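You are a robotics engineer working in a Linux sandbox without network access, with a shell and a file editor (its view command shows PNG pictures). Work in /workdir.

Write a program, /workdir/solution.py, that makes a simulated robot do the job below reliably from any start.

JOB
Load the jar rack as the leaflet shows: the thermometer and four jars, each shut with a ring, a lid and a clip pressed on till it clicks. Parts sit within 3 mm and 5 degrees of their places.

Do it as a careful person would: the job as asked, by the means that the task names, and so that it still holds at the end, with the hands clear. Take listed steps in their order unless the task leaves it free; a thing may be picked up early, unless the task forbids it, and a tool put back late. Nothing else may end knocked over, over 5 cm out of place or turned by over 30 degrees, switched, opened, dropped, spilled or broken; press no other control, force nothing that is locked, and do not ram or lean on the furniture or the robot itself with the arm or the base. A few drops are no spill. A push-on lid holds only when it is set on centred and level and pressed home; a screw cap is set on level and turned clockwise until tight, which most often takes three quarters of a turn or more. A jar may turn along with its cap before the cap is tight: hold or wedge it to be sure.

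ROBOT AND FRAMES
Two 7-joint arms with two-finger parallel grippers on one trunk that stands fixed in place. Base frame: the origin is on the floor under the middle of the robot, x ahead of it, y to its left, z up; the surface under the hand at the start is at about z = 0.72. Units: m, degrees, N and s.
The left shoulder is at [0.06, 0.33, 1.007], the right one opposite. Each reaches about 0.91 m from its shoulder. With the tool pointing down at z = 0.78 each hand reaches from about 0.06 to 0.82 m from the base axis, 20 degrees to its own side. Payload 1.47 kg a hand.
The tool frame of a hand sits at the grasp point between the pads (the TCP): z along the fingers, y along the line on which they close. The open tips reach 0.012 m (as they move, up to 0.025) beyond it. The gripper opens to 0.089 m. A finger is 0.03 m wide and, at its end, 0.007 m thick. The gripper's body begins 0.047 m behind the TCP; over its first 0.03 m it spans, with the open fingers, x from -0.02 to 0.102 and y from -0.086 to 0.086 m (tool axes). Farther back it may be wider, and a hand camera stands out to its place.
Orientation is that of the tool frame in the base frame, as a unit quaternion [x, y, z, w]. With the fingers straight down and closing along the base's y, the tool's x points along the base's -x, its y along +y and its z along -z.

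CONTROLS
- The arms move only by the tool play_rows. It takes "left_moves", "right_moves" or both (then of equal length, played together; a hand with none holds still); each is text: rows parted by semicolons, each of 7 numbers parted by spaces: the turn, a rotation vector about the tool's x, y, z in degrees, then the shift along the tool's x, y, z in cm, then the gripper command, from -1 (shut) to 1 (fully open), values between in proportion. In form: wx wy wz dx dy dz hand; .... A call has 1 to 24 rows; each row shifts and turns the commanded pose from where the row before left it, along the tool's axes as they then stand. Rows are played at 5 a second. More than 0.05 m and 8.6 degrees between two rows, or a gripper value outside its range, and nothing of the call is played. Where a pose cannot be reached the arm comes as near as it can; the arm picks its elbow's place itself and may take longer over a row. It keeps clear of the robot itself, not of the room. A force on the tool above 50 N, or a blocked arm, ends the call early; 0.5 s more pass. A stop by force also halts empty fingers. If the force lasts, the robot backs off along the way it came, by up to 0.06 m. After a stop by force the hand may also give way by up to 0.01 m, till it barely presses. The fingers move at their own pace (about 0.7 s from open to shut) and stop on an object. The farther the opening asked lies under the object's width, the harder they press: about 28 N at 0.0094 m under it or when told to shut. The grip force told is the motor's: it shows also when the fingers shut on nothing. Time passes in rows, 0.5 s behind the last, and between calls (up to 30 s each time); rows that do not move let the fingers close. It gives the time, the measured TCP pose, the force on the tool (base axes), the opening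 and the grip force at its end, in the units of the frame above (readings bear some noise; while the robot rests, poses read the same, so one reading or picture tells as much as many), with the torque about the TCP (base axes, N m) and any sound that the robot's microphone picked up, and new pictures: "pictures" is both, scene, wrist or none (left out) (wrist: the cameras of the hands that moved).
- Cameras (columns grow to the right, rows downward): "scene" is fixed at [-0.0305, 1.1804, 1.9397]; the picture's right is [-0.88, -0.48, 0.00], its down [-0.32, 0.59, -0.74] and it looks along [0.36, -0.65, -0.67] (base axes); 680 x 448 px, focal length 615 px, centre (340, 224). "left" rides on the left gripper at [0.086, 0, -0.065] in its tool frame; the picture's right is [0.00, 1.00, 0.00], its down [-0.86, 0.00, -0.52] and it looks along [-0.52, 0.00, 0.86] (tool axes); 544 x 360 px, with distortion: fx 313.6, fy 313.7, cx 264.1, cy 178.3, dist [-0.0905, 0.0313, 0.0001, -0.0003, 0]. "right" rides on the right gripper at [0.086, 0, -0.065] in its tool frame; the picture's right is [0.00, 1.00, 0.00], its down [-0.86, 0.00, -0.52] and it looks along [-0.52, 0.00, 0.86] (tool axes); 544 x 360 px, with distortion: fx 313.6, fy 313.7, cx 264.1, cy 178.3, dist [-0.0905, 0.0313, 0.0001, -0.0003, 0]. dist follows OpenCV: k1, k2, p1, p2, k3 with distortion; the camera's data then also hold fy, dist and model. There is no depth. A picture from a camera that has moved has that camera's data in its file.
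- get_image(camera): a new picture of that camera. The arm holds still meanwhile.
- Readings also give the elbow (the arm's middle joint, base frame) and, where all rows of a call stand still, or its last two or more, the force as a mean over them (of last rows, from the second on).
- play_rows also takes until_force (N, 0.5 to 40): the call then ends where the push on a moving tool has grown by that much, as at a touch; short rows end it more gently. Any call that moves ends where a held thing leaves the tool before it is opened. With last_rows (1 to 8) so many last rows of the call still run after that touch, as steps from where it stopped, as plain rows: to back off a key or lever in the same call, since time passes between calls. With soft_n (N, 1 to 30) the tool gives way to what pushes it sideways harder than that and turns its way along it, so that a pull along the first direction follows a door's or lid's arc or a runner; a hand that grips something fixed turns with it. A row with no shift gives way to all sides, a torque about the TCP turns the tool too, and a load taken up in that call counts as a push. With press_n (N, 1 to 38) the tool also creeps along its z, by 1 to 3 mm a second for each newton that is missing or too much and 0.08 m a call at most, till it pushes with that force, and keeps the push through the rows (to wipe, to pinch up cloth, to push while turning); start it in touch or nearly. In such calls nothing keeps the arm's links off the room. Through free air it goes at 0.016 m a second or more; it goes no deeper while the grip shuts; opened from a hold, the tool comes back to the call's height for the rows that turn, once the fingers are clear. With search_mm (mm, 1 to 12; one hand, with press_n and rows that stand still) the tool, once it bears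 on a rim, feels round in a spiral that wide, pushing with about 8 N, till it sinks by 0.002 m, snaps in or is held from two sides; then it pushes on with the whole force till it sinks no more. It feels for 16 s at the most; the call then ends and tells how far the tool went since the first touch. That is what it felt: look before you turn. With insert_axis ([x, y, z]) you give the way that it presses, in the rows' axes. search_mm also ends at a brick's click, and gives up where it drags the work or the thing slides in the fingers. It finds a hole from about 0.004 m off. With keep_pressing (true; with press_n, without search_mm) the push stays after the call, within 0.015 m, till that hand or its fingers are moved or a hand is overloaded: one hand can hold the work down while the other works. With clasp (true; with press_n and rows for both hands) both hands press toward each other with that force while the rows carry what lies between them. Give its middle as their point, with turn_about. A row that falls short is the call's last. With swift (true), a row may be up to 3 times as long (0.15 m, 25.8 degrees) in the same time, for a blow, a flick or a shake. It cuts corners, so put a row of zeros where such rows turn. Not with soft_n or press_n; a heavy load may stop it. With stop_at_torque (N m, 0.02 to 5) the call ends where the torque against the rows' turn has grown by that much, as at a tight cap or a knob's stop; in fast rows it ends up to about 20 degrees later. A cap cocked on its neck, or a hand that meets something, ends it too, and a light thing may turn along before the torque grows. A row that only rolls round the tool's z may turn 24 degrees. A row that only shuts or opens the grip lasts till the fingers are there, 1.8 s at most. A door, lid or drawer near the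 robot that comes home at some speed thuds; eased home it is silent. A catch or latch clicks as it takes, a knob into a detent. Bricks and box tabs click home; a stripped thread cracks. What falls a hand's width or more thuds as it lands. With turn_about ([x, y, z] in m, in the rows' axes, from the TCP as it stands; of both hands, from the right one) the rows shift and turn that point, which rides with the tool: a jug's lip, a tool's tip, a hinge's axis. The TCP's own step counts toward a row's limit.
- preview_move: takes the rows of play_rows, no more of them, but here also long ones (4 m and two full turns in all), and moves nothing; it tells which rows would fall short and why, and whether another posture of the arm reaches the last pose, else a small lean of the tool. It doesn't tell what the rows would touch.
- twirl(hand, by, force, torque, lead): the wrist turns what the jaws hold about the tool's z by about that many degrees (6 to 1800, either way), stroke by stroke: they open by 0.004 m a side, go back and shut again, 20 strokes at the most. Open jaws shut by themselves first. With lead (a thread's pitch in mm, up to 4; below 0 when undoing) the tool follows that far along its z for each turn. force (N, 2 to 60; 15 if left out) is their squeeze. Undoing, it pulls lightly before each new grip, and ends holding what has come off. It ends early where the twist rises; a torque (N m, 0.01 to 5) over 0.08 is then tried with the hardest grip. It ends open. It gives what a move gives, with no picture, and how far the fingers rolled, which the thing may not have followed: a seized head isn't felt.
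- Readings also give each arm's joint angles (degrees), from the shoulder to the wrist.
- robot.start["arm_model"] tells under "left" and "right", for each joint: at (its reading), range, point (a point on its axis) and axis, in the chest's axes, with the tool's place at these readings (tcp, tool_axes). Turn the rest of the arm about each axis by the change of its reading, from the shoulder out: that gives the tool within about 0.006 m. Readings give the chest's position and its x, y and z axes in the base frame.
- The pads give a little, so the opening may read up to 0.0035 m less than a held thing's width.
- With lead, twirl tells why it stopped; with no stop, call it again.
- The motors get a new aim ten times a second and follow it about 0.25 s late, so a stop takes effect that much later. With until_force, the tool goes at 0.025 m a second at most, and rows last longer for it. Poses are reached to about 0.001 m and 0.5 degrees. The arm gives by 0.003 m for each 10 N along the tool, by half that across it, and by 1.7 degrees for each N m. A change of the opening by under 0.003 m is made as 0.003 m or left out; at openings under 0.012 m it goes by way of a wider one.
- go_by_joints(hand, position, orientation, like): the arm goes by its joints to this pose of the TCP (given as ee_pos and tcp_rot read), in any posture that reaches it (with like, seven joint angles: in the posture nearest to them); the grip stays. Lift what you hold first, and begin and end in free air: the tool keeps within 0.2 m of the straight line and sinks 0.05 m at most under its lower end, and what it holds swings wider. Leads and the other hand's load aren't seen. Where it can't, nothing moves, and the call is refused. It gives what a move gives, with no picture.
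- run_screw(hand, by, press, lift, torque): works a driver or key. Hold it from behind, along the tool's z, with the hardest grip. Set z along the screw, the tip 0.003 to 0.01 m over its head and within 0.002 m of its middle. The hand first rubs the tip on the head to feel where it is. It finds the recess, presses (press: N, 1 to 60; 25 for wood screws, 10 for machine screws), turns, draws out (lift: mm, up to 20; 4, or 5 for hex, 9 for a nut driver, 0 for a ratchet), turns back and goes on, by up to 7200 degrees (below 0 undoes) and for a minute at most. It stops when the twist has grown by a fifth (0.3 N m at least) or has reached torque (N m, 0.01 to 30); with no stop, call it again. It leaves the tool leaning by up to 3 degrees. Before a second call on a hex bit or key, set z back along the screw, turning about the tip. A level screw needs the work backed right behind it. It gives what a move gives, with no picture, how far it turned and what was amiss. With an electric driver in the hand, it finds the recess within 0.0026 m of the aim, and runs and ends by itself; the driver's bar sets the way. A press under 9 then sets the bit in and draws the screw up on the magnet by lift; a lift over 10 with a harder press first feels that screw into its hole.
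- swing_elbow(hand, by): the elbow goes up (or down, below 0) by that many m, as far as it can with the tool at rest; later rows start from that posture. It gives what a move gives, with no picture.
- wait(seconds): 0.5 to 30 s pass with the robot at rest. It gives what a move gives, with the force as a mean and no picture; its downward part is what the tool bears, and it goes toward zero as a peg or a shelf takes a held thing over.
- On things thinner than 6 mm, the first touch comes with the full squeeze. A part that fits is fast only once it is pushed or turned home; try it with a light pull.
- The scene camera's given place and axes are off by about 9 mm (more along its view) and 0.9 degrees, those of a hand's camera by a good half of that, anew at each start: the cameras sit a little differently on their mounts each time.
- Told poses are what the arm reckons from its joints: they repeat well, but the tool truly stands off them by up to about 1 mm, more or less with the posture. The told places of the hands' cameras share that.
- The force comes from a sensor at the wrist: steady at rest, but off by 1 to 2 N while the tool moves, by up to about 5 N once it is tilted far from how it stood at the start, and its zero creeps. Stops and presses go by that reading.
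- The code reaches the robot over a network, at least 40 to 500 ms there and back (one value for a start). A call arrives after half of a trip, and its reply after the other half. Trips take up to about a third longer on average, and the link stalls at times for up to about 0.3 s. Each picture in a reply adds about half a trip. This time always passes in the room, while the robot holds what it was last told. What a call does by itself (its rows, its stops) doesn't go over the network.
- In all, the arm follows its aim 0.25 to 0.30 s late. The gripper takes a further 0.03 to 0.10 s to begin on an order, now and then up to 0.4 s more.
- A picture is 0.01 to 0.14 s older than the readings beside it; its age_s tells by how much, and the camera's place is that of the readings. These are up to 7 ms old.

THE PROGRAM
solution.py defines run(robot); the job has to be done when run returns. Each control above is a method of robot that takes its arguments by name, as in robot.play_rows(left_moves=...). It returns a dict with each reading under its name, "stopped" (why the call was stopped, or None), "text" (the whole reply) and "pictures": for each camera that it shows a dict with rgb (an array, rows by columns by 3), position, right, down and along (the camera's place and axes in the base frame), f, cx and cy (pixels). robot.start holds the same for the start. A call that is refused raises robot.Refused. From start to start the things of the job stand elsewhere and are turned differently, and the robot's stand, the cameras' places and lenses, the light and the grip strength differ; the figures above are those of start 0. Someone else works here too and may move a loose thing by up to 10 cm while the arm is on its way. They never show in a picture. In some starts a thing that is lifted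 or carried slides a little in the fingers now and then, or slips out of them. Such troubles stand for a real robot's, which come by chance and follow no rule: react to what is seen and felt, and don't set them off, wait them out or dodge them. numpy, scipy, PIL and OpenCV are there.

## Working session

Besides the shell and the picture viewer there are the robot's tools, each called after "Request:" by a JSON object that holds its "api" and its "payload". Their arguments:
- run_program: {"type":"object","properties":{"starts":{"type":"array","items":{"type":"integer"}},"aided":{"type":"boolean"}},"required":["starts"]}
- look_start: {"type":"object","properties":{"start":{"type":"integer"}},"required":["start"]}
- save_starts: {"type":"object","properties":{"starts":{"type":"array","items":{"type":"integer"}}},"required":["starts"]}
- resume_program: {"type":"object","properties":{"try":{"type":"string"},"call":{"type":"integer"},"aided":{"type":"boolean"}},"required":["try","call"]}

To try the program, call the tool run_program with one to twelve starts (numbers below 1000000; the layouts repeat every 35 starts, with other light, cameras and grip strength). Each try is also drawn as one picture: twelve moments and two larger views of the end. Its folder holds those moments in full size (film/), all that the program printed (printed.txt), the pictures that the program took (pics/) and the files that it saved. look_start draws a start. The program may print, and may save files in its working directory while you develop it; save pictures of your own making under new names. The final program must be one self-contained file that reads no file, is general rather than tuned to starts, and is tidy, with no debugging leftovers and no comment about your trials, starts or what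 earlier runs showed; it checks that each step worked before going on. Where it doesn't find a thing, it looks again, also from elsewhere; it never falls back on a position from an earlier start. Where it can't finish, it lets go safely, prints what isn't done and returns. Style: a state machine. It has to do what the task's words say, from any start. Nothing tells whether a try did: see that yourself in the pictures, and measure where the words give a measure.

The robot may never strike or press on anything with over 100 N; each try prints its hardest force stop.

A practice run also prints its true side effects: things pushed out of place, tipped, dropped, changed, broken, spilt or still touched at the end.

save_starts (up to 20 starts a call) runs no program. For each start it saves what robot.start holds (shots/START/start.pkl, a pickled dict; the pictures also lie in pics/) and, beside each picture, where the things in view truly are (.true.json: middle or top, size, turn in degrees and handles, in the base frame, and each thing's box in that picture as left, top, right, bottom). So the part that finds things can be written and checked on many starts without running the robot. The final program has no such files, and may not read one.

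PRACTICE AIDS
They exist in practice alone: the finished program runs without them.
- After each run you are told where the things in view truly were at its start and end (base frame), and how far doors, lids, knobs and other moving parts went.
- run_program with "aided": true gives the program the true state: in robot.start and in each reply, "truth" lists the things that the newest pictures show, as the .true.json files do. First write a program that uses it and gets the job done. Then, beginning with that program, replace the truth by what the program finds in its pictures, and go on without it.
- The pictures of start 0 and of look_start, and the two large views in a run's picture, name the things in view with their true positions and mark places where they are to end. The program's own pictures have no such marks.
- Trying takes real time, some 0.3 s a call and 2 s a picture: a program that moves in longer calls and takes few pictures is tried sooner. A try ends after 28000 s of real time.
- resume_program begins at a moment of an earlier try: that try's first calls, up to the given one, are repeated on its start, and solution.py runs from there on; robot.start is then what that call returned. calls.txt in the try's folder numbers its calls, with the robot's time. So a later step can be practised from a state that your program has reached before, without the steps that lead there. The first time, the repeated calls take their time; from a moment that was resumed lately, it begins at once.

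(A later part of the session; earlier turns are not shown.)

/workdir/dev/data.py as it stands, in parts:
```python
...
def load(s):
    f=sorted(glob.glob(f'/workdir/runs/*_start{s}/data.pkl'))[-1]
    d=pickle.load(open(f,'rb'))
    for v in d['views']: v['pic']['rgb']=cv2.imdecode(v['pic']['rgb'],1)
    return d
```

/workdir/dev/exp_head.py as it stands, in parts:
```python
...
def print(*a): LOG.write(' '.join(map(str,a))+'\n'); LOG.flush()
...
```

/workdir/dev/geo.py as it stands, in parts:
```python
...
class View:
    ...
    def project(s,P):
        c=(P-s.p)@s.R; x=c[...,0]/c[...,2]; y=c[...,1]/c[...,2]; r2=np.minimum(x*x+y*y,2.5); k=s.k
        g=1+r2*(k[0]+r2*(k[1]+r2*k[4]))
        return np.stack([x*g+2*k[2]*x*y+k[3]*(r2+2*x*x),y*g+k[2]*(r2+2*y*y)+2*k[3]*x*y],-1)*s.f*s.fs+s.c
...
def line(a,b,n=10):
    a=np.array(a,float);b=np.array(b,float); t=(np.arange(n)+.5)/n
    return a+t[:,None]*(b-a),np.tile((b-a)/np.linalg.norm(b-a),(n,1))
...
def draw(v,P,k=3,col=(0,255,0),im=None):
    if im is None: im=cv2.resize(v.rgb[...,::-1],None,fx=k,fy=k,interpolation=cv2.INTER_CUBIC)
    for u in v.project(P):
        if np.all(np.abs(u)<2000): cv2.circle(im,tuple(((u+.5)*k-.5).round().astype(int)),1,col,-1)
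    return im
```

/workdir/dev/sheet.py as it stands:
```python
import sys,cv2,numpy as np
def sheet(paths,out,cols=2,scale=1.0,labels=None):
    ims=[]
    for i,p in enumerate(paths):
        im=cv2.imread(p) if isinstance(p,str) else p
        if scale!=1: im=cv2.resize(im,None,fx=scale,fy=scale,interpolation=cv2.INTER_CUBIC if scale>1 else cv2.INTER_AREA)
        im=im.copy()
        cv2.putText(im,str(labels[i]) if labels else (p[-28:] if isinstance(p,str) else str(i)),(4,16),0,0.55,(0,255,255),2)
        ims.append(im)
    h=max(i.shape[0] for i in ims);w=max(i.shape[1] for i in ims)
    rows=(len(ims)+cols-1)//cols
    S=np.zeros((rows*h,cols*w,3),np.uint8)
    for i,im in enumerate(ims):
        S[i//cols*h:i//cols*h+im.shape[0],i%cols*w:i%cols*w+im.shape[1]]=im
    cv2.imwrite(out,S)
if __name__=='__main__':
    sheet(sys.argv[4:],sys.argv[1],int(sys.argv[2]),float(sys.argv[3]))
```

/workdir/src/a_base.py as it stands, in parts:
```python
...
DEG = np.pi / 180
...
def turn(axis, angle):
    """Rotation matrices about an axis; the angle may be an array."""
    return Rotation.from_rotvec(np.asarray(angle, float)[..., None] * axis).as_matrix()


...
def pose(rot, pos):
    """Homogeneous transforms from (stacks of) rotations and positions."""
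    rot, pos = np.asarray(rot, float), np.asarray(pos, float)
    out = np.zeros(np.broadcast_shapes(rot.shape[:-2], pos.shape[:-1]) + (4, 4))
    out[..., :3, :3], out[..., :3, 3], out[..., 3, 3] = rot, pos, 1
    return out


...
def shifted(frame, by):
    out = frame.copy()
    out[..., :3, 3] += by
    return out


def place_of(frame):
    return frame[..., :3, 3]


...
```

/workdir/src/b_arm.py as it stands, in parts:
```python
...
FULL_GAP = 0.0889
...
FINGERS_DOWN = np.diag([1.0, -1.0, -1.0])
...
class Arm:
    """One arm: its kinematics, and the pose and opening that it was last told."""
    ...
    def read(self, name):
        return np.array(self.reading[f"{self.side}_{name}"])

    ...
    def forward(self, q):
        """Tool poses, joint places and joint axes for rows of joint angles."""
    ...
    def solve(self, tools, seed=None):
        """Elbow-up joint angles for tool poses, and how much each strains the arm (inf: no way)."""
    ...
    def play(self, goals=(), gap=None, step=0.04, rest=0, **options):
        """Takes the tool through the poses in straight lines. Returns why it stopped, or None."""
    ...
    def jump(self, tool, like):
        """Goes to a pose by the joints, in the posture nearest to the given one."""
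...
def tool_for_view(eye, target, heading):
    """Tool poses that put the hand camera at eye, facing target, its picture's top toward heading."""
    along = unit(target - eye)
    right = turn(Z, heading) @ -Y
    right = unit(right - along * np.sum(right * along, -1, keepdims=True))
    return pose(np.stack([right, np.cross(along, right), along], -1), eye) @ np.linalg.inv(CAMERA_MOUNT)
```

View /workdir/out/a.png

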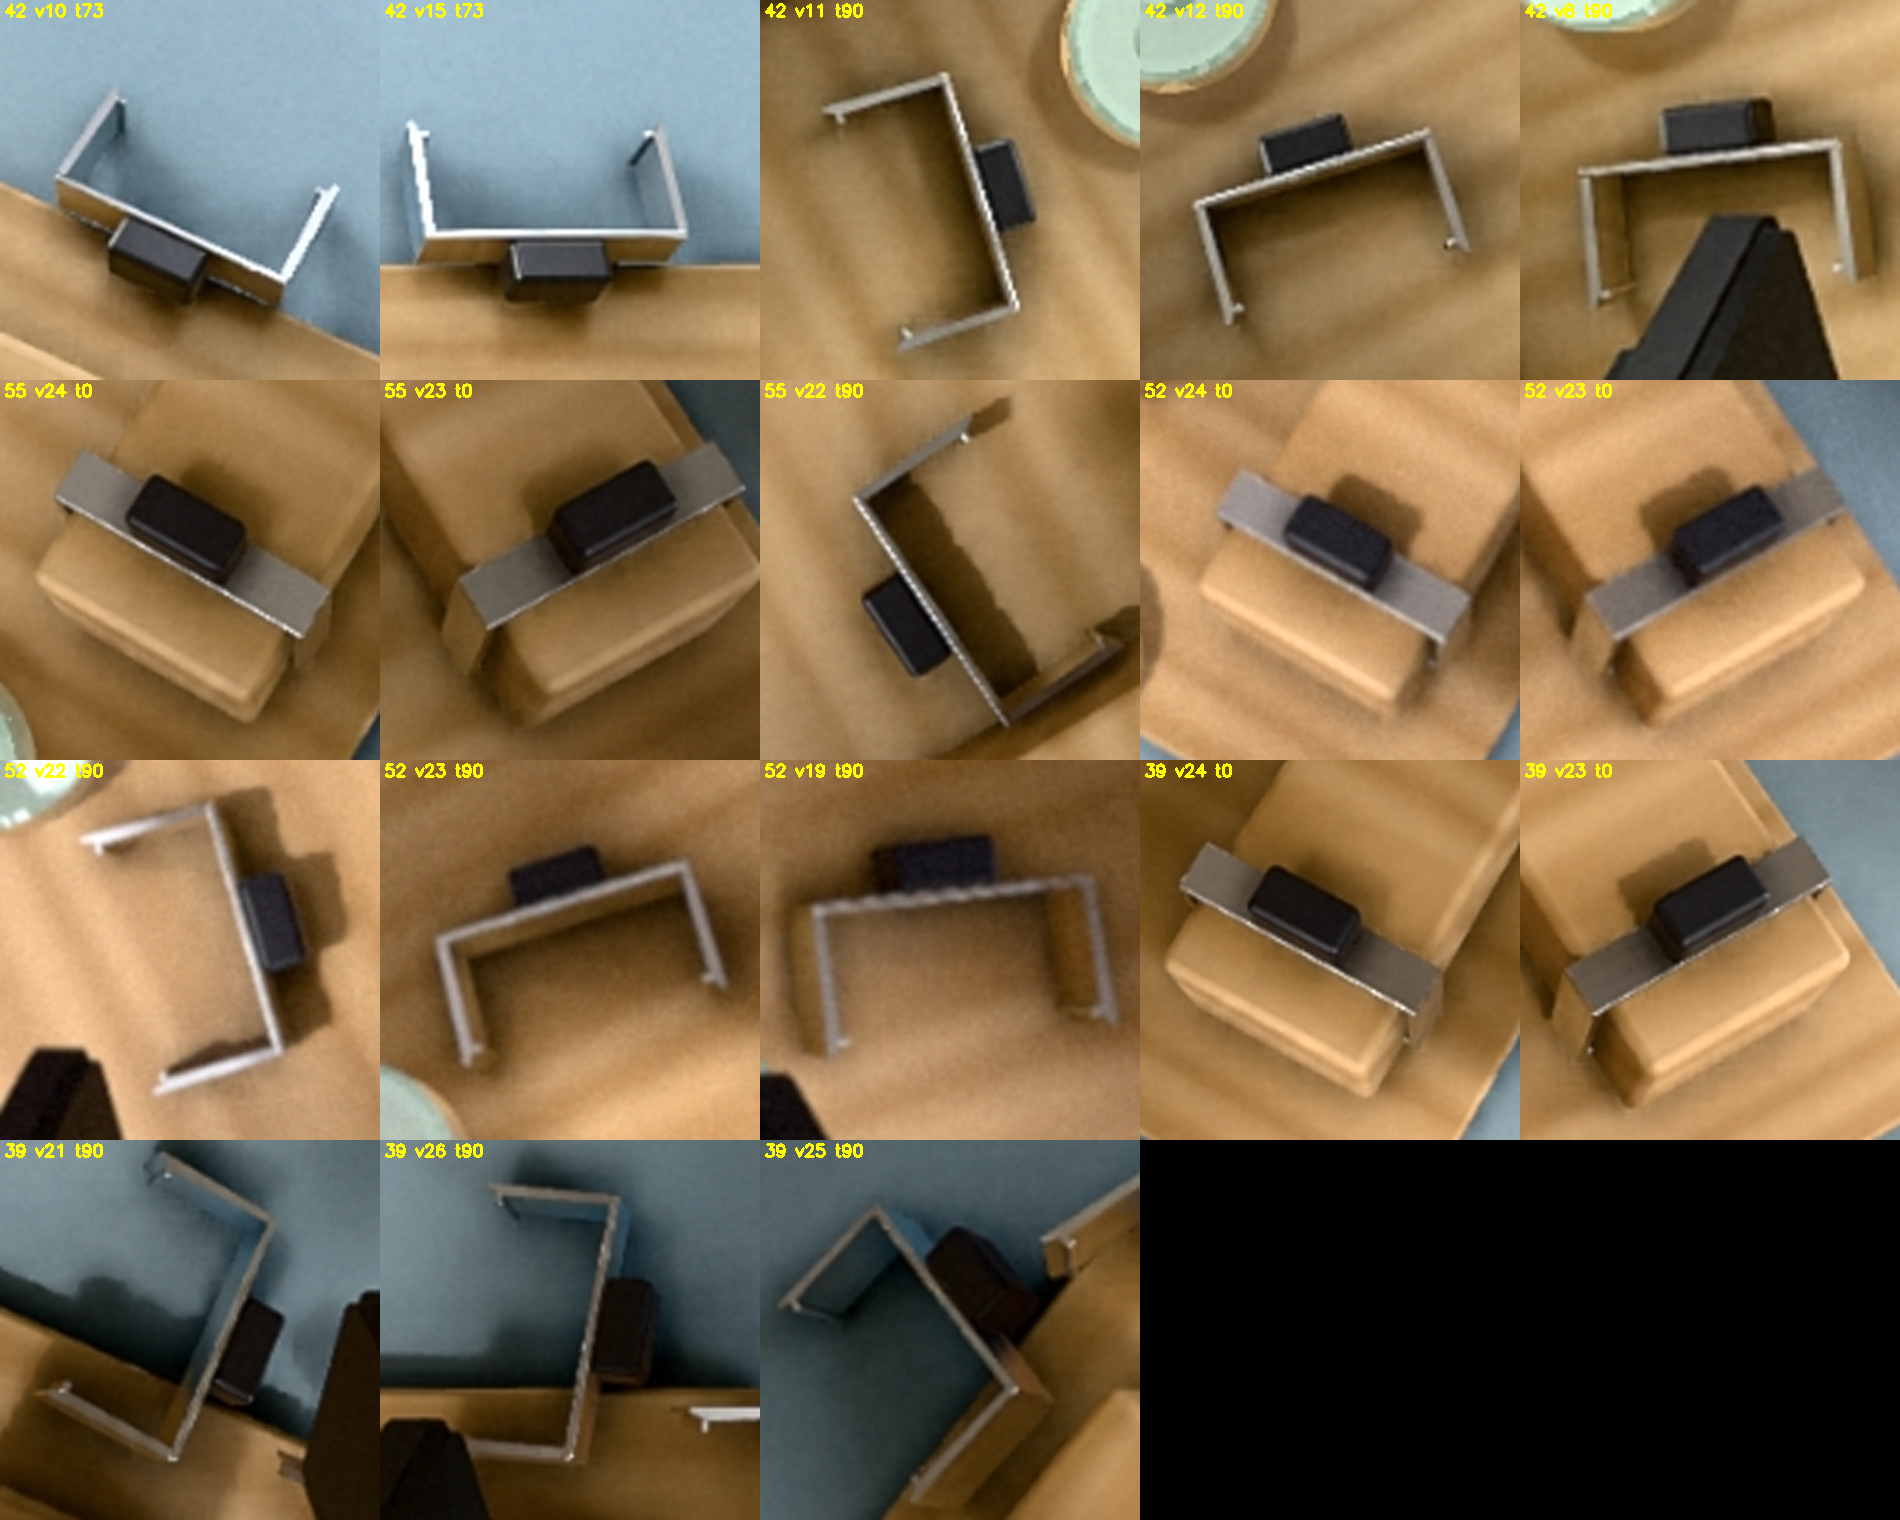

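```bash
cd /workdir && cat dev/m1.py | head -60; cat > dev/collect2.py <<'E'

import pickle
LOG=open('log.txt','w')
def log(*a): LOG.write(' '.join(map(str,a))+'\n'); LOG.flush()
def run(robot):
    D=[]; L,R=[Arm(robot,s) for s in('left','right')]
    for a in (L,R): a.play([shifted(a.aim,Z*max(0,1.10-a.aim[2,3]))])
    def go(a,tool):
        q,s=a.solve(tool[None]); log(a.side,np.round(q[0]/DEG),s)
        t=a.reading['t']; a.jump(tool,q[0]); log(np.round(a.joints/DEG),a.reading['t'],np.round(1000*(place_of(a.measured)-place_of(tool)),1),a.reading['text'][:200].replace('\n','|'))
    def shot(tag):
        r=robot.get_image(camera='left'); p=dict(r['pictures']['left']); p['rgb']=cv2.imencode('.png',p['rgb'])[1]
        D.append(dict(tag=tag,side='left',pic=p,gap=float(L.read('finger_gap')),other=R.measured,ogap=float(R.read('finger_gap')),q=R.joints))
    go(R,pose(turn(Z,-40*DEG)@FINGERS_DOWN,[0.32,-0.56,1.10]))
    tool=tool_for_view(np.array([0.50,0.10,1.16]),np.array([0.50,-0.17,1.13]),-90*DEG)
    go(L,tool)
    for yaw in (0,90,-90,-170,45):
        go(R,pose(turn(Z,yaw*DEG)@FINGERS_DOWN,[0.50,-0.17,1.07])); shot(f'yaw{yaw}')
        if yaw in(90,-90):
            for g in (0.062,0.02,FULL_GAP):
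                R.play(gap=g,rest=3)
                if g<0.08: shot(f'yaw{yaw} gap{g}')
    go(R,pose(turn(X,75*DEG)@turn(Z,90*DEG)@FINGERS_DOWN,[0.50,-0.15,1.10])); shot('front')
    go(R,pose(FINGERS_DOWN,[0.50,-0.30,0.98])); shot('far')
    go(R,pose(turn(Y,-50*DEG)@FINGERS_DOWN,[0.60,-0.30,1.0])); shot('far')
    pickle.dump(dict(views=D),open('hand.pkl','wb'))
E
cat src/a_base.py src/b_arm.py dev/collect2.py > solution.py
```

```text
from geo import *
from sheet import sheet
np.set_printoptions(precision=4,suppress=True,linewidth=150)
D=pickle.load(open('geo4.pkl','rb'))
I=[i for i,d in enumerate(D) if d['tag']=='rack']
V=[View(D[i]['pic']) for i in I]; H=[D[i]['h']=='left' for i in I]
def model(x,i,v):
    v.set(x[6:12] if H[i] else x[:6])
    cx,cy,yaw,a,ro,zc,rt,zt,rd,zd=x[12:]
    L=[circle([cx,cy,zd],rd,80),circle([cx,cy,zt],rt,24)]
    for k in range(4): L.append(circle(np.array([cx,cy,zc])+rz(yaw+k*np.pi/2)@[a,a,0],ro,40))
    return cat(L)
x0=np.r_[np.zeros(12),0.651,-0.036,np.radians(7),0.043,0.029,0.744,0.011,0.782,0.097,0.724]
pr=np.r_[[.003]*3,[.006]*3,[.003]*3,[.006]*3,.001,.001,.02,.001,.001,.003,.001,.0002,.0002,.002]
x=bundle(V,model,x0,[10,8,6,4,3,2,1.5,1.5],pr)
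print(x[:6],x[6:12],x[12:],sep='\n')
np.save('cal4.npy',x)
sheet([draw(V[i],model(x,i,V[i])[0],2)[60:660,130:930] for i in(0,5,7,9)],'../out/a.png',2)
```

Request:
{"api": "run_program", "payload": {"starts": [35], "aided": true}}

```text
start 35: the program crashed; ended at 6 s after 4 calls; force stops 0; side effects: none; picture: runs/016_start35/film.png
truly, at the start (base frame, m): jar rack middle [0.65, -0.006, 0.751], turned -94.0 degrees; cherry jar middle [0.623, 0.398, 0.769], turned -139.0 degrees; rubber sealing ring middle [0.537, 0.375, 0.74], turned -90.0 degrees; glass jar lid middle [0.577, -0.172, 0.737], turned -90.0 degrees; cherry jar middle [0.622, 0.28, 0.769], turned -90.0 degrees; rubber sealing ring middle [0.537, 0.312, 0.74], turned -90.0 degrees; glass jar lid middle [0.577, -0.257, 0.737], turned -90.0 degrees; cherry jar middle [0.707, 0.337, 0.769], turned 170.0 degrees; rubber sealing ring middle [0.537, 0.249, 0.74], turned -90.0 degrees; glass jar lid middle [0.667, -0.172, 0.737], turned -90.0 degrees; cherry jar middle [0.707, 0.254, 0.769], turned -111.0 degrees; rubber sealing ring middle [0.537, 0.186, 0.74], turned -90.0 degrees; glass jar lid middle [0.667, -0.257, 0.737], turned -90.0 degrees; preserving thermometer middle [0.692, 0.19, 0.798], turned -90.0 degrees; spring clip middle [0.513, -0.31, 0.735], turned -145.0 degrees; spring clip middle [0.759, -0.351, 0.733], turned 88.0 degrees
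truly, at the end (base frame, m): jar rack middle [0.65, -0.006, 0.751], turned -94.0 degrees; cherry jar middle [0.623, 0.398, 0.769], turned -139.0 degrees; rubber sealing ring middle [0.537, 0.375, 0.74], turned -90.0 degrees; glass jar lid middle [0.577, -0.172, 0.737], turned -90.0 degrees; cherry jar middle [0.622, 0.28, 0.769], turned -90.0 degrees; rubber sealing ring middle [0.537, 0.312, 0.74], turned -90.0 degrees; glass jar lid middle [0.577, -0.257, 0.737], turned -90.0 degrees; cherry jar middle [0.707, 0.337, 0.769], turned 170.0 degrees; rubber sealing ring middle [0.537, 0.249, 0.74], turned -90.0 degrees; glass jar lid middle [0.667, -0.172, 0.737], turned -90.0 degrees; cherry jar middle [0.707, 0.254, 0.769], turned -111.0 degrees; rubber sealing ring middle [0.537, 0.186, 0.74], turned -90.0 degrees; glass jar lid middle [0.667, -0.257, 0.737], turned -90.0 degrees; preserving thermometer middle [0.692, 0.19, 0.798], turned -90.0 degrees; spring clip middle [0.513, -0.31, 0.735], turned -145.0 degrees; spring clip middle [0.759, -0.351, 0.733], turned 88.0 degrees
Traceback (most recent call last):
  File "solution.py", line 210, in run
    go(L,tool)
    ~~^^^^^^^^
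  File "solution.py", line 204, in go
    t=a.reading['t']; a.jump(tool,q[0]); log(np.round(a.joints/DEG),a.reading['t'],np.round(1000*(place_of(a.measured)-place_of(tool)),1),a.reading['text'][:200].replace('\n','|'))
                      ~~~~~~^^^^^^^^^^^
  File "solution.py", line 182, in jump
    raise Trouble(f"the {self.side} arm can't get there: {refusal}") from None
<run_path>.Trouble: the left arm can't get there: it found no way there; nothing moved
```

```bash
cd /workdir && cat runs/016_start35/log.txt; cat > dev/off.py <<'E'
import pickle,numpy as np,sys,types
def build(parts):
    src=''.join(open(f'/workdir/src/{p}').read() for p in parts)
    open('/tmp/sol_dev.py','w').write(src); sys.path.insert(0,'/tmp')
class Stub:
    def __init__(s,n=0): s.start=pickle.load(open(f'/workdir/shots/{n}/start.pkl','rb'))
E
python - <<'E'
import sys; sys.path.insert(0,'dev')
from off import *; build(['a_base.py','b_arm.py']); from sol_dev import *
L,R=[Arm(Stub(35),s) for s in('left','right')]
for eye,tg,hd in (([0.50,0.10,1.16],[0.50,-0.17,1.13],-90),([0.50,0.10,1.25],[0.50,-0.17,1.10],-90),([0.45,0.10,1.25],[0.55,-0.15,1.10],-68),([0.40,0.06,1.22],[0.55,-0.15,1.10],-55)):
    t=tool_for_view(np.array(eye),np.array(tg),hd*DEG); q,s=L.solve(t[None]); print(np.round(q/DEG),s,place_of(t).round(2))
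    W=L.forward(L.joints+np.linspace(0,1,8)[:,None]*(q[0]-L.joints))[0]; print(place_of(W).round(2).tolist())
E
```

```text
right [-42. -25.   0. 119.  -0.  86.  -2.] [1.54824405e-09]
[-41. -25.  -0. 119.   0.  86.  -1.] 6.3 [-0.3 -0.1 -0.5] t: 6.3|left_ee_pos: [0.5672, 0.1576, 1.0998]|left_tcp_rot: [0.0, 1.0, 0.0, 0.0]|left_ft_force: [0.3, 0.2, -0.2]|left_ft_torque: [-0.03, 0.04, 0.01]|left_finger_gap: 0.0889|left_grip_force: 0.0|left_jo
left [   8.   15.    3.  127.  114.  102. -141.] [1.18251706]
[[   8.   15.    3.  127.  114.  102. -141.]] [1.18251706] [0.5  0.   1.11]
[[0.57, 0.16, 0.97], [0.51, 0.12, 0.95], [0.47, 0.08, 0.94], [0.44, 0.04, 0.96], [0.42, 0.01, 0.99], [0.43, -0.01, 1.03], [0.46, -0.02, 1.07], [0.5, 0.0, 1.11]]
[[   8.   -2.   -0.  122.   96.   85. -121.]] [0.83754677] [0.5  0.03 1.17]
[[0.57, 0.16, 0.97], [0.53, 0.13, 0.97], [0.5, 0.11, 0.98], [0.49, 0.08, 1.0], [0.48, 0.05, 1.03], [0.48, 0.03, 1.07], [0.48, 0.02, 1.12], [0.5, 0.03, 1.17]]
[[  20.  -21.   -2.  140.  113.   56. -127.]] [1.17784723] [0.48 0.04 1.17]
[[0.57, 0.16, 0.97], [0.53, 0.11, 0.98], [0.5, 0.07, 1.0], [0.48, 0.04, 1.03], [0.47, 0.02, 1.06], [0.47, 0.01, 1.1], [0.47, 0.02, 1.14], [0.48, 0.04, 1.17]]
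[[  33.  -26.    2.  147.  149.   43. -153.]] [2.17593281] [ 0.44 -0.    1.14]
[[0.57, 0.16, 0.97], [0.52, 0.08, 0.99], [0.48, 0.02, 1.02], [0.46, -0.03, 1.05], [0.45, -0.05, 1.09], [0.44, -0.05, 1.13], [0.44, -0.03, 1.14], [0.44, -0.0, 1.14]]
```

```bash
cd /workdir && python - <<'E'
s=open('dev/collect2.py').read()
s=s.replace("""        t=a.reading['t']; a.jump(tool,q[0]); log(np.round(a.joints/DEG),a.reading['t'],np.round(1000*(place_of(a.measured)-place_of(tool)),1),a.reading['text'][:200].replace('\\n','|'))""",
"""        log(' from',np.round(a.joints/DEG))
        try: a.jump(tool,q[0])
        except Trouble as e:
            log(e); a.play([tool])
        log(np.round(a.joints/DEG),a.reading['t'],np.round(1000*(place_of(a.measured)-place_of(tool)),1))""")
s=s.replace("""    go(L,tool)""","""    go(L,pose(FINGERS_DOWN,[0.45,0.2,1.15]))
    go(L,pose(turn(Z,-90*DEG)@FINGERS_DOWN,[0.48,0.1,1.15]))
    go(L,tool)""").replace("[0.50,0.10,1.16]),np.array([0.50,-0.17,1.13]","[0.50,0.12,1.22]),np.array([0.50,-0.17,1.14]")
open('dev/collect2.py','w').write(s)
E
cat src/a_base.py src/b_arm.py dev/collect2.py > solution.py; grep -n "go(L" solution.py
```

```text
214:    go(L,pose(FINGERS_DOWN,[0.45,0.2,1.15]))
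215:    go(L,pose(turn(Z,-90*DEG)@FINGERS_DOWN,[0.48,0.1,1.15]))
216:    go(L,tool)
```

Request:
{"api": "run_program", "payload": {"starts": [35], "aided": true}}

```text
start 35: the program ran to its end; ended at 57 s after 32 calls; force stops 0; side effects: none; picture: runs/017_start35/film.png
truly, at the start (base frame, m): jar rack middle [0.65, -0.006, 0.751], turned -94.0 degrees; cherry jar middle [0.623, 0.398, 0.769], turned -139.0 degrees; rubber sealing ring middle [0.537, 0.375, 0.74], turned -90.0 degrees; glass jar lid middle [0.577, -0.172, 0.737], turned -90.0 degrees; cherry jar middle [0.622, 0.28, 0.769], turned -90.0 degrees; rubber sealing ring middle [0.537, 0.312, 0.74], turned -90.0 degrees; glass jar lid middle [0.577, -0.257, 0.737], turned -90.0 degrees; cherry jar middle [0.707, 0.337, 0.769], turned 170.0 degrees; rubber sealing ring middle [0.537, 0.249, 0.74], turned -90.0 degrees; glass jar lid middle [0.667, -0.172, 0.737], turned -90.0 degrees; cherry jar middle [0.707, 0.254, 0.769], turned -111.0 degrees; rubber sealing ring middle [0.537, 0.186, 0.74], turned -90.0 degrees; glass jar lid middle [0.667, -0.257, 0.737], turned -90.0 degrees; preserving thermometer middle [0.692, 0.19, 0.798], turned -90.0 degrees; spring clip middle [0.513, -0.31, 0.735], turned -145.0 degrees; spring clip middle [0.759, -0.351, 0.733], turned 88.0 degrees
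truly, at the end (base frame, m): jar rack middle [0.65, -0.006, 0.751], turned -94.0 degrees; cherry jar middle [0.623, 0.398, 0.769], turned -139.0 degrees; rubber sealing ring middle [0.537, 0.375, 0.74], turned -90.0 degrees; glass jar lid middle [0.577, -0.172, 0.737], turned -90.0 degrees; cherry jar middle [0.622, 0.28, 0.769], turned -90.0 degrees; rubber sealing ring middle [0.537, 0.312, 0.74], turned -90.0 degrees; glass jar lid middle [0.577, -0.257, 0.737], turned -90.0 degrees; cherry jar middle [0.707, 0.337, 0.769], turned 170.0 degrees; rubber sealing ring middle [0.537, 0.249, 0.74], turned -90.0 degrees; glass jar lid middle [0.667, -0.172, 0.737], turned -90.0 degrees; cherry jar middle [0.707, 0.254, 0.769], turned -111.0 degrees; rubber sealing ring middle [0.537, 0.186, 0.74], turned -90.0 degrees; glass jar lid middle [0.667, -0.257, 0.737], turned -90.0 degrees; preserving thermometer middle [0.692, 0.19, 0.798], turned -90.0 degrees; spring clip middle [0.513, -0.31, 0.735], turned -145.0 degrees; spring clip middle [0.759, -0.351, 0.733], turned 88.0 degrees
```

```bash
cd /workdir && cat runs/017_start35/log.txt; python - <<'E'
import sys; sys.path.insert(0,'dev')
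from sheet import sheet; from geo import *
D=pickle.load(open('runs/017_start35/hand.pkl','rb'))['views']
ims=[]
for d in D:
    d['pic']['rgb']=cv2.imdecode(d['pic']['rgb'],1)
    im=(255*(d['pic']['rgb'][...,::-1]/255.)**0.55).astype(np.uint8); ims.append(im)
sheet(ims,'out/a.png',4,0.9,[d['tag'] for d in D])
E
```

```text
right [-42. -25.   0. 119.  -0.  86.  -2.] [1.54824405e-09]
 from [  81.  -28.  -46.  112.  -19.   88. -140.]
[-41. -25.  -0. 119.  -0.  86.  -1.] 6.2 [ 0.  -0.2  0. ]
left [ 18. -11.   0.  98.  -0.  92.  18.] [5.61572301e-10]
 from [   4.   13.   18.   80.   -4.   88. -159.]
[ 14. -11.   4.  98.   1.  92.  18.] 10.6 [ 0.2 -0.1 -0.3]
left [ 29.   3.  -0.  84.  -0.  94. -61.] [9.30884115e-10]
 from [ 14. -11.   4.  98.   1.  92.  18.]
[ 21.   3.   8.  84.  -0.  94. -61.] 13.2 [-0.2 -0.6  0.3]
left [   6.    4.    1.  126.  106.   95. -130.] [1.03383403]
 from [ 21.   3.   8.  84.  -0.  94. -61.]
[   6.    4.    0.  126.  107.   95. -130.] 16.1 [ 0.1  0.3 -0. ]
right [ 20.  -2.   0. 103.  -0.  80.  20.] [1.63742398e-09]
 from [-41. -25.  -0. 119.  -0.  86.  -1.]
[ 20.  -2.  -0. 103.   0.  80.  20.] 19.0 [-0.2 -1.4  0. ]
right [ 20.  -2.   0. 103.  -0.  80. -70.] [1.62911036e-09]
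 from [ 20.  -2.  -0. 103.   0.  80.  20.]
[ 21.  -2.  -1. 102.   0.  80. -70.] 22.6 [ 0.1  0.  -0.2]
right [ 20.  -2.   0. 103.  -0.  80. 110.] [1.64682202e-09]
 from [ 21.  -2.  -1. 102.   0.  80. -70.]
[ 17.  -2.   3. 102.   0.  80. 110.] 32.7 [ 0.1  0.1 -0.2]
right [  20.   -2.    0.  103.   -0.   80. -170.] [inf]
 from [ 17.  -2.   3. 102.   0.  80. 110.]
[  19.   -2.    1.  102.    0.   80. -170.] 44.5 [-0.1 -0.3  0.1]
right [ 20.  -2.   0. 103.  -0.  80. -25.] [1.6313233e-09]
 from [  19.   -2.    1.  102.    0.   80. -170.]
[ 16.  -2.   4. 102.   0.  80. -25.] 48.4 [-0.3  0.2  0.1]
right [  -7.   -2.   -0.  122.   73.   89. -120.] [0.49153709]
 from [ 16.  -2.   4. 102.   0.  80. -25.]
[   5.   -2.  -12.  122.   73.   89. -120.] 51.2 [ 0.5 -0.1 -0.2]
right [  4.  -6.   0. 121.  -0.  65.   4.] [1.86801047e-09]
 from [   5.   -2.  -12.  122.   73.   89. -120.]
[  4.  -6.  -1. 121.   0.  64.   4.] 54.7 [0.  0.2 0. ]
right [-26.  -8.  25. 144. -22.  -8.  24.] [0.13756653]
 from [  4.  -6.  -1. 121.   0.  64.   4.]
[-27.  -8.  26. 144. -21.  -8.  23.] 57.1 [-0.2  0.2  0.2]
```

View /workdir/out/a.png

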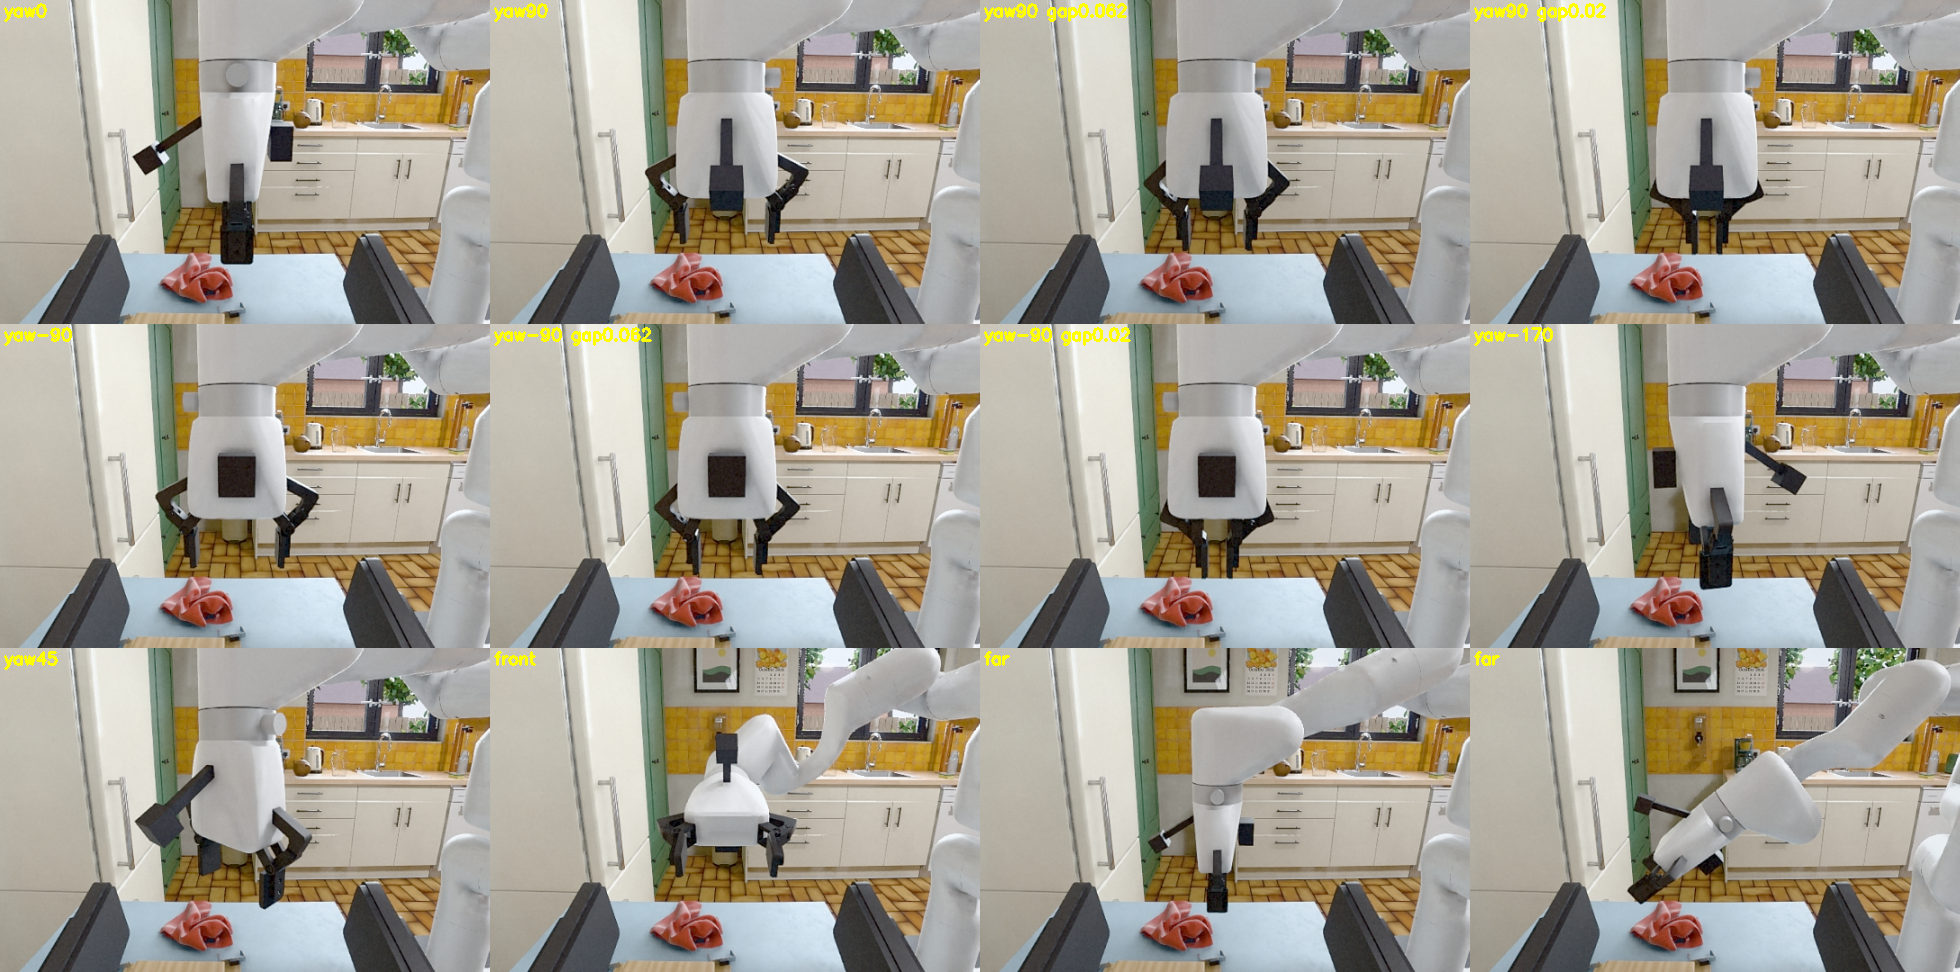

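```bash
cd /workdir && python - <<'E'
import sys; sys.path.insert(0,'dev')
from sheet import sheet; from geo import *
D=pickle.load(open('runs/017_start35/hand.pkl','rb'))['views']
ims=[]
def rect(i,ax,lo,hi,zlo,zhi,k=3):
    d=D[i]; p=dict(d['pic']); p['rgb']=cv2.imdecode(p['rgb'],1); V=View(p); T=d['other']
    a,z=np.meshgrid(np.arange(lo*k,hi*k)/k/1000,np.arange(zlo*k,zhi*k)/k/1000); P=np.zeros(a.shape+(3,)); P[...,ax]=a; P[...,2]=z
    u=V.project(P@T[:3,:3].T+T[:3,3]).astype(np.float32); im=cv2.remap((255*(p['rgb'][...,::-1]/255.)**0.5).astype(np.uint8),u[...,0],u[...,1],cv2.INTER_CUBIC)
    for g in range(-400,400,20):
        if lo<=g<hi: cv2.line(im,(int((g-lo)*k),0),(int((g-lo)*k),9999),(0,255,0) if g else (0,0,255),1); cv2.putText(im,str(g),(int((g-lo)*k)+2,30),0,.4,(255,0,0))
        if zlo<=g<zhi: cv2.line(im,(0,int((g-zlo)*k)),(9999,int((g-zlo)*k)),(0,255,0) if g else (0,0,255),1); cv2.putText(im,str(g),(2,int((g-zlo)*k)-2),0,.4,(255,0,0))
    return im
a=[rect(0,0,-90,120,-200,35),rect(5,1,-100,100,-200,35),rect(3,1,-100,100,-200,35)]
b=[rect(10,0,-240,120,-380,35,1.7),rect(11,0,-300,120,-380,35,1.7),rect(4,1,-100,100,-200,35)]
sheet(a+b,'out/a.png',3)
E
```

```text
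(no output)
```

View /workdir/out/a.png

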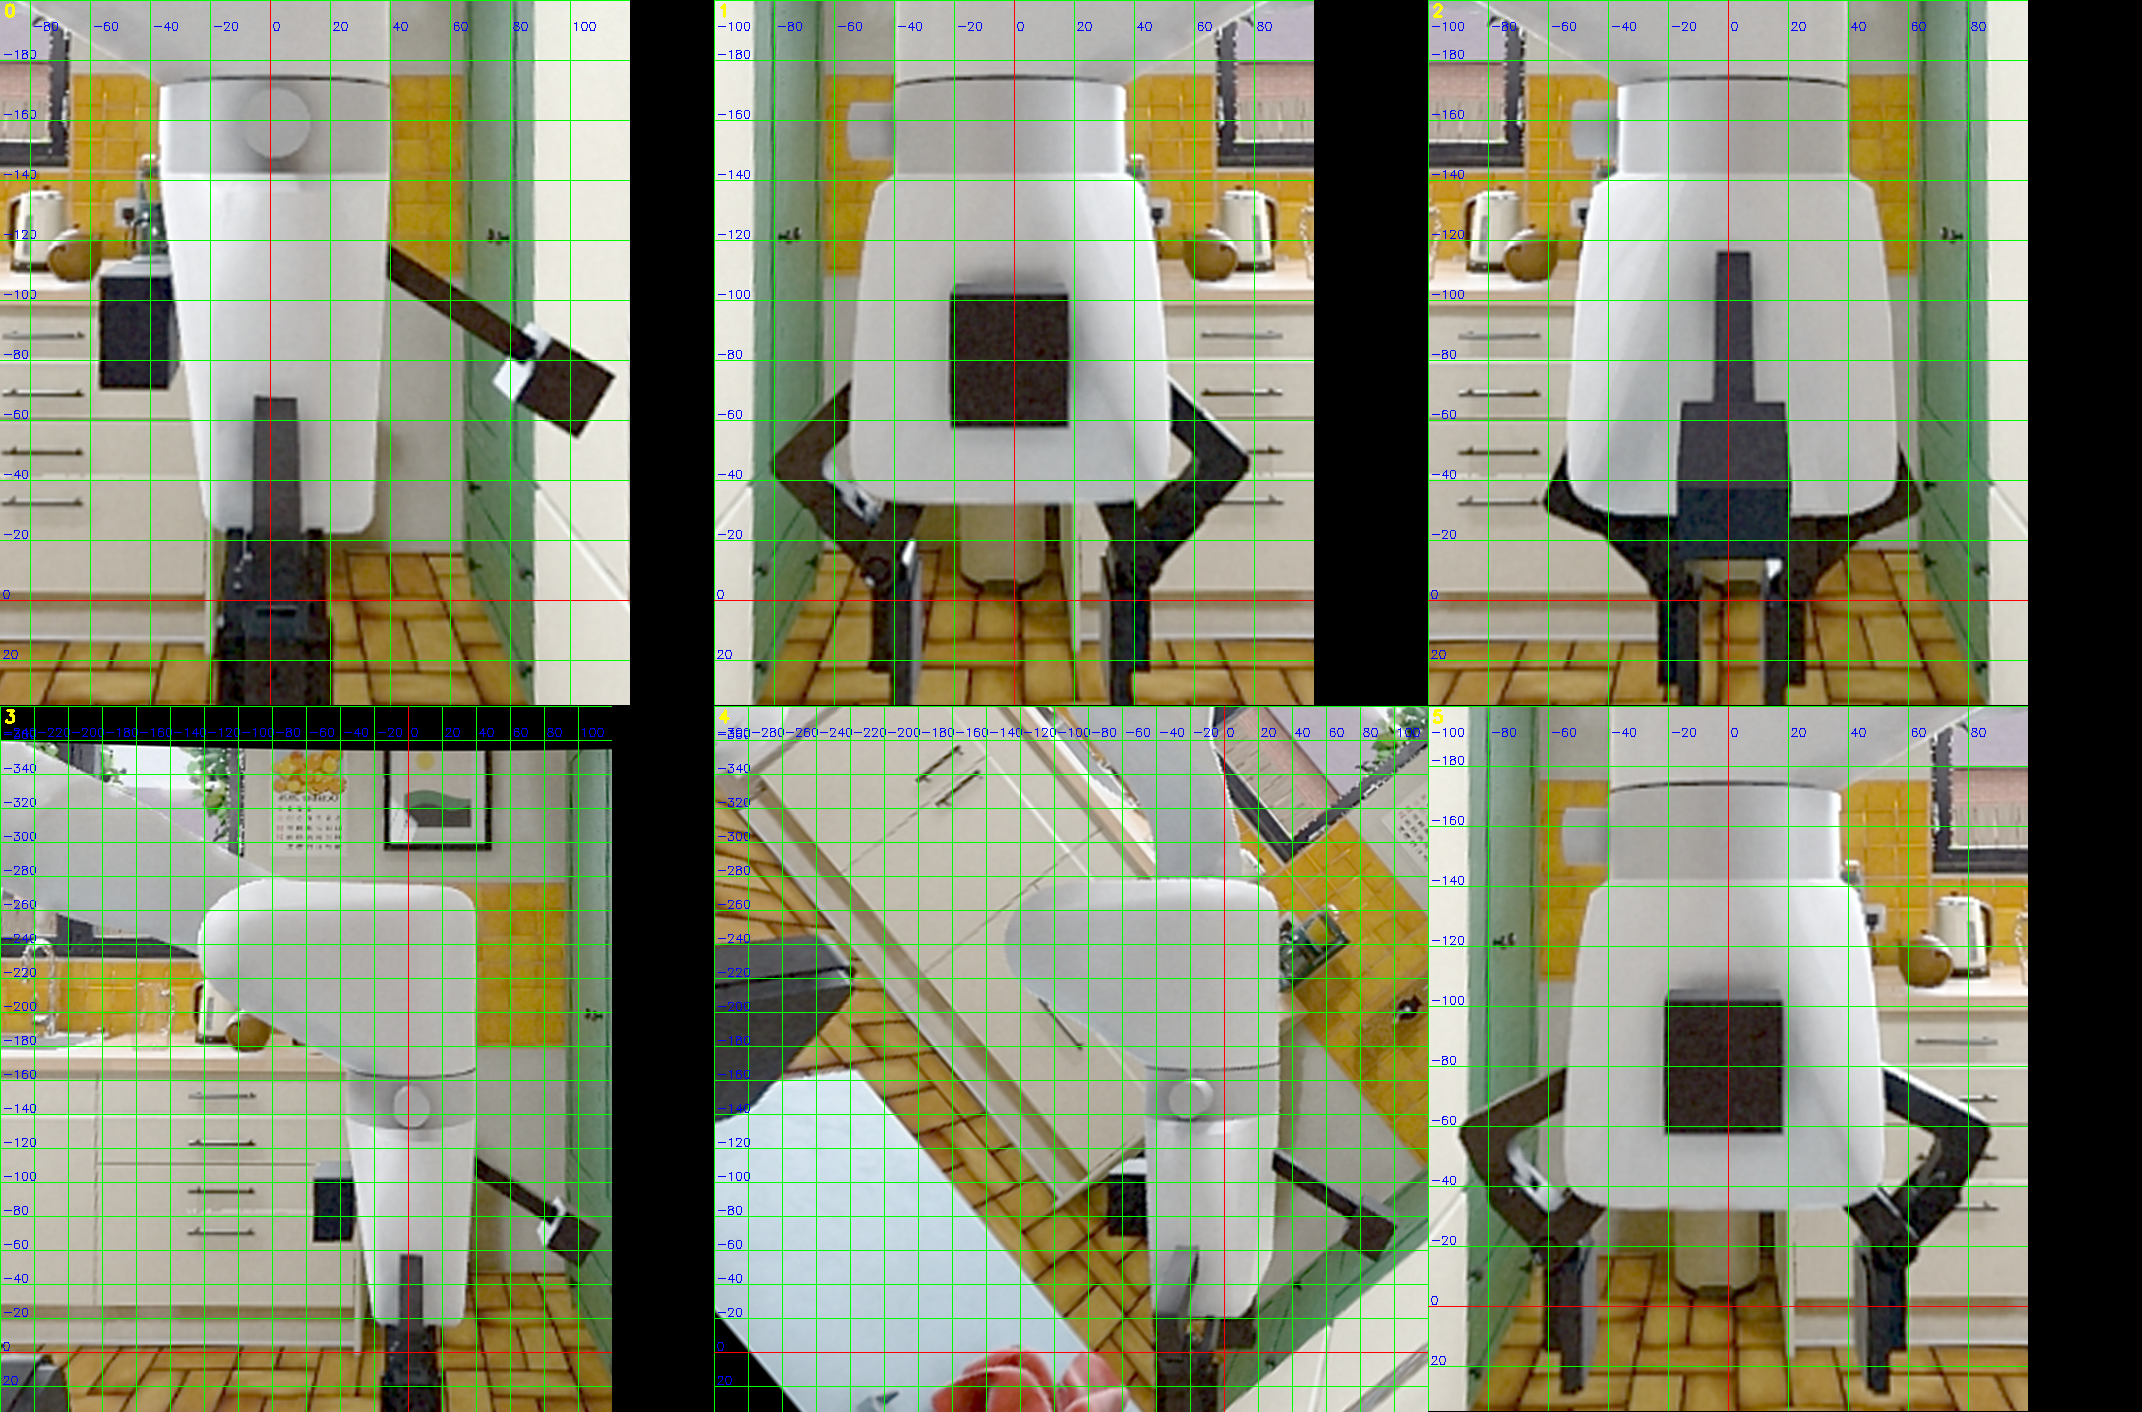

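```bash
cd /workdir
python - <<'E'
import sys; sys.path.insert(0,'dev')
from sheet import sheet; from geo import *
D=pickle.load(open('dev/geo4.pkl','rb')); x=np.load('dev/cal4.npy'); print(x[:12].round(4))
tip=lambda g: np.sqrt(0.055**2-(0.0355-(0.0889-g)/2)**2)-0.030
ims=[]
for i in (27,29,30):
    d=D[i]; print({k:d[k] for k in d if k not in('pic','truth')}); g=d['gap']; v=View(d['pic'],x[6:12] if d['h']=='left' else x[:6]); v.rgb=(255*(v.rgb/255.)**.6).astype(np.uint8)
    L=[]
    for s in(-1,1):
        y=s*g/2; t=tip(g); o=s*(g/2+.007)
        L+=[line([-.015,y,t],[.015,y,t]),line([-.015,y,t],[-.015,y,t-.04]),line([.015,y,t],[.015,y,t-.04]),line([.015,o,t],[.015,o,t-.04]),line([.015,y,t],[.015,o,t],4)]
    P=cat(L)[0]@v.tR.T+v.tp
    im=draw(v,P,4); ims.append(im[880:,150:2050])
sheet(ims,'out/a.png',1)
E
```

```text
[ 0.0005  0.0014 -0.0048 -0.0045  0.0154  0.0011 -0.0028  0.0029 -0.0005
 -0.0002  0.0086 -0.0003]
{'tag': 'finger', 'h': 'left', 'pos': None, 'rot': None, 'gap': None, 'keys': ['stopped', 'text', 'taken', 'truth', 'pictures']}Traceback (most recent call last):
  File "<stdin>", line 10, in <module>
TypeError: unsupported operand type(s) for *: 'int' and 'NoneType'
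```

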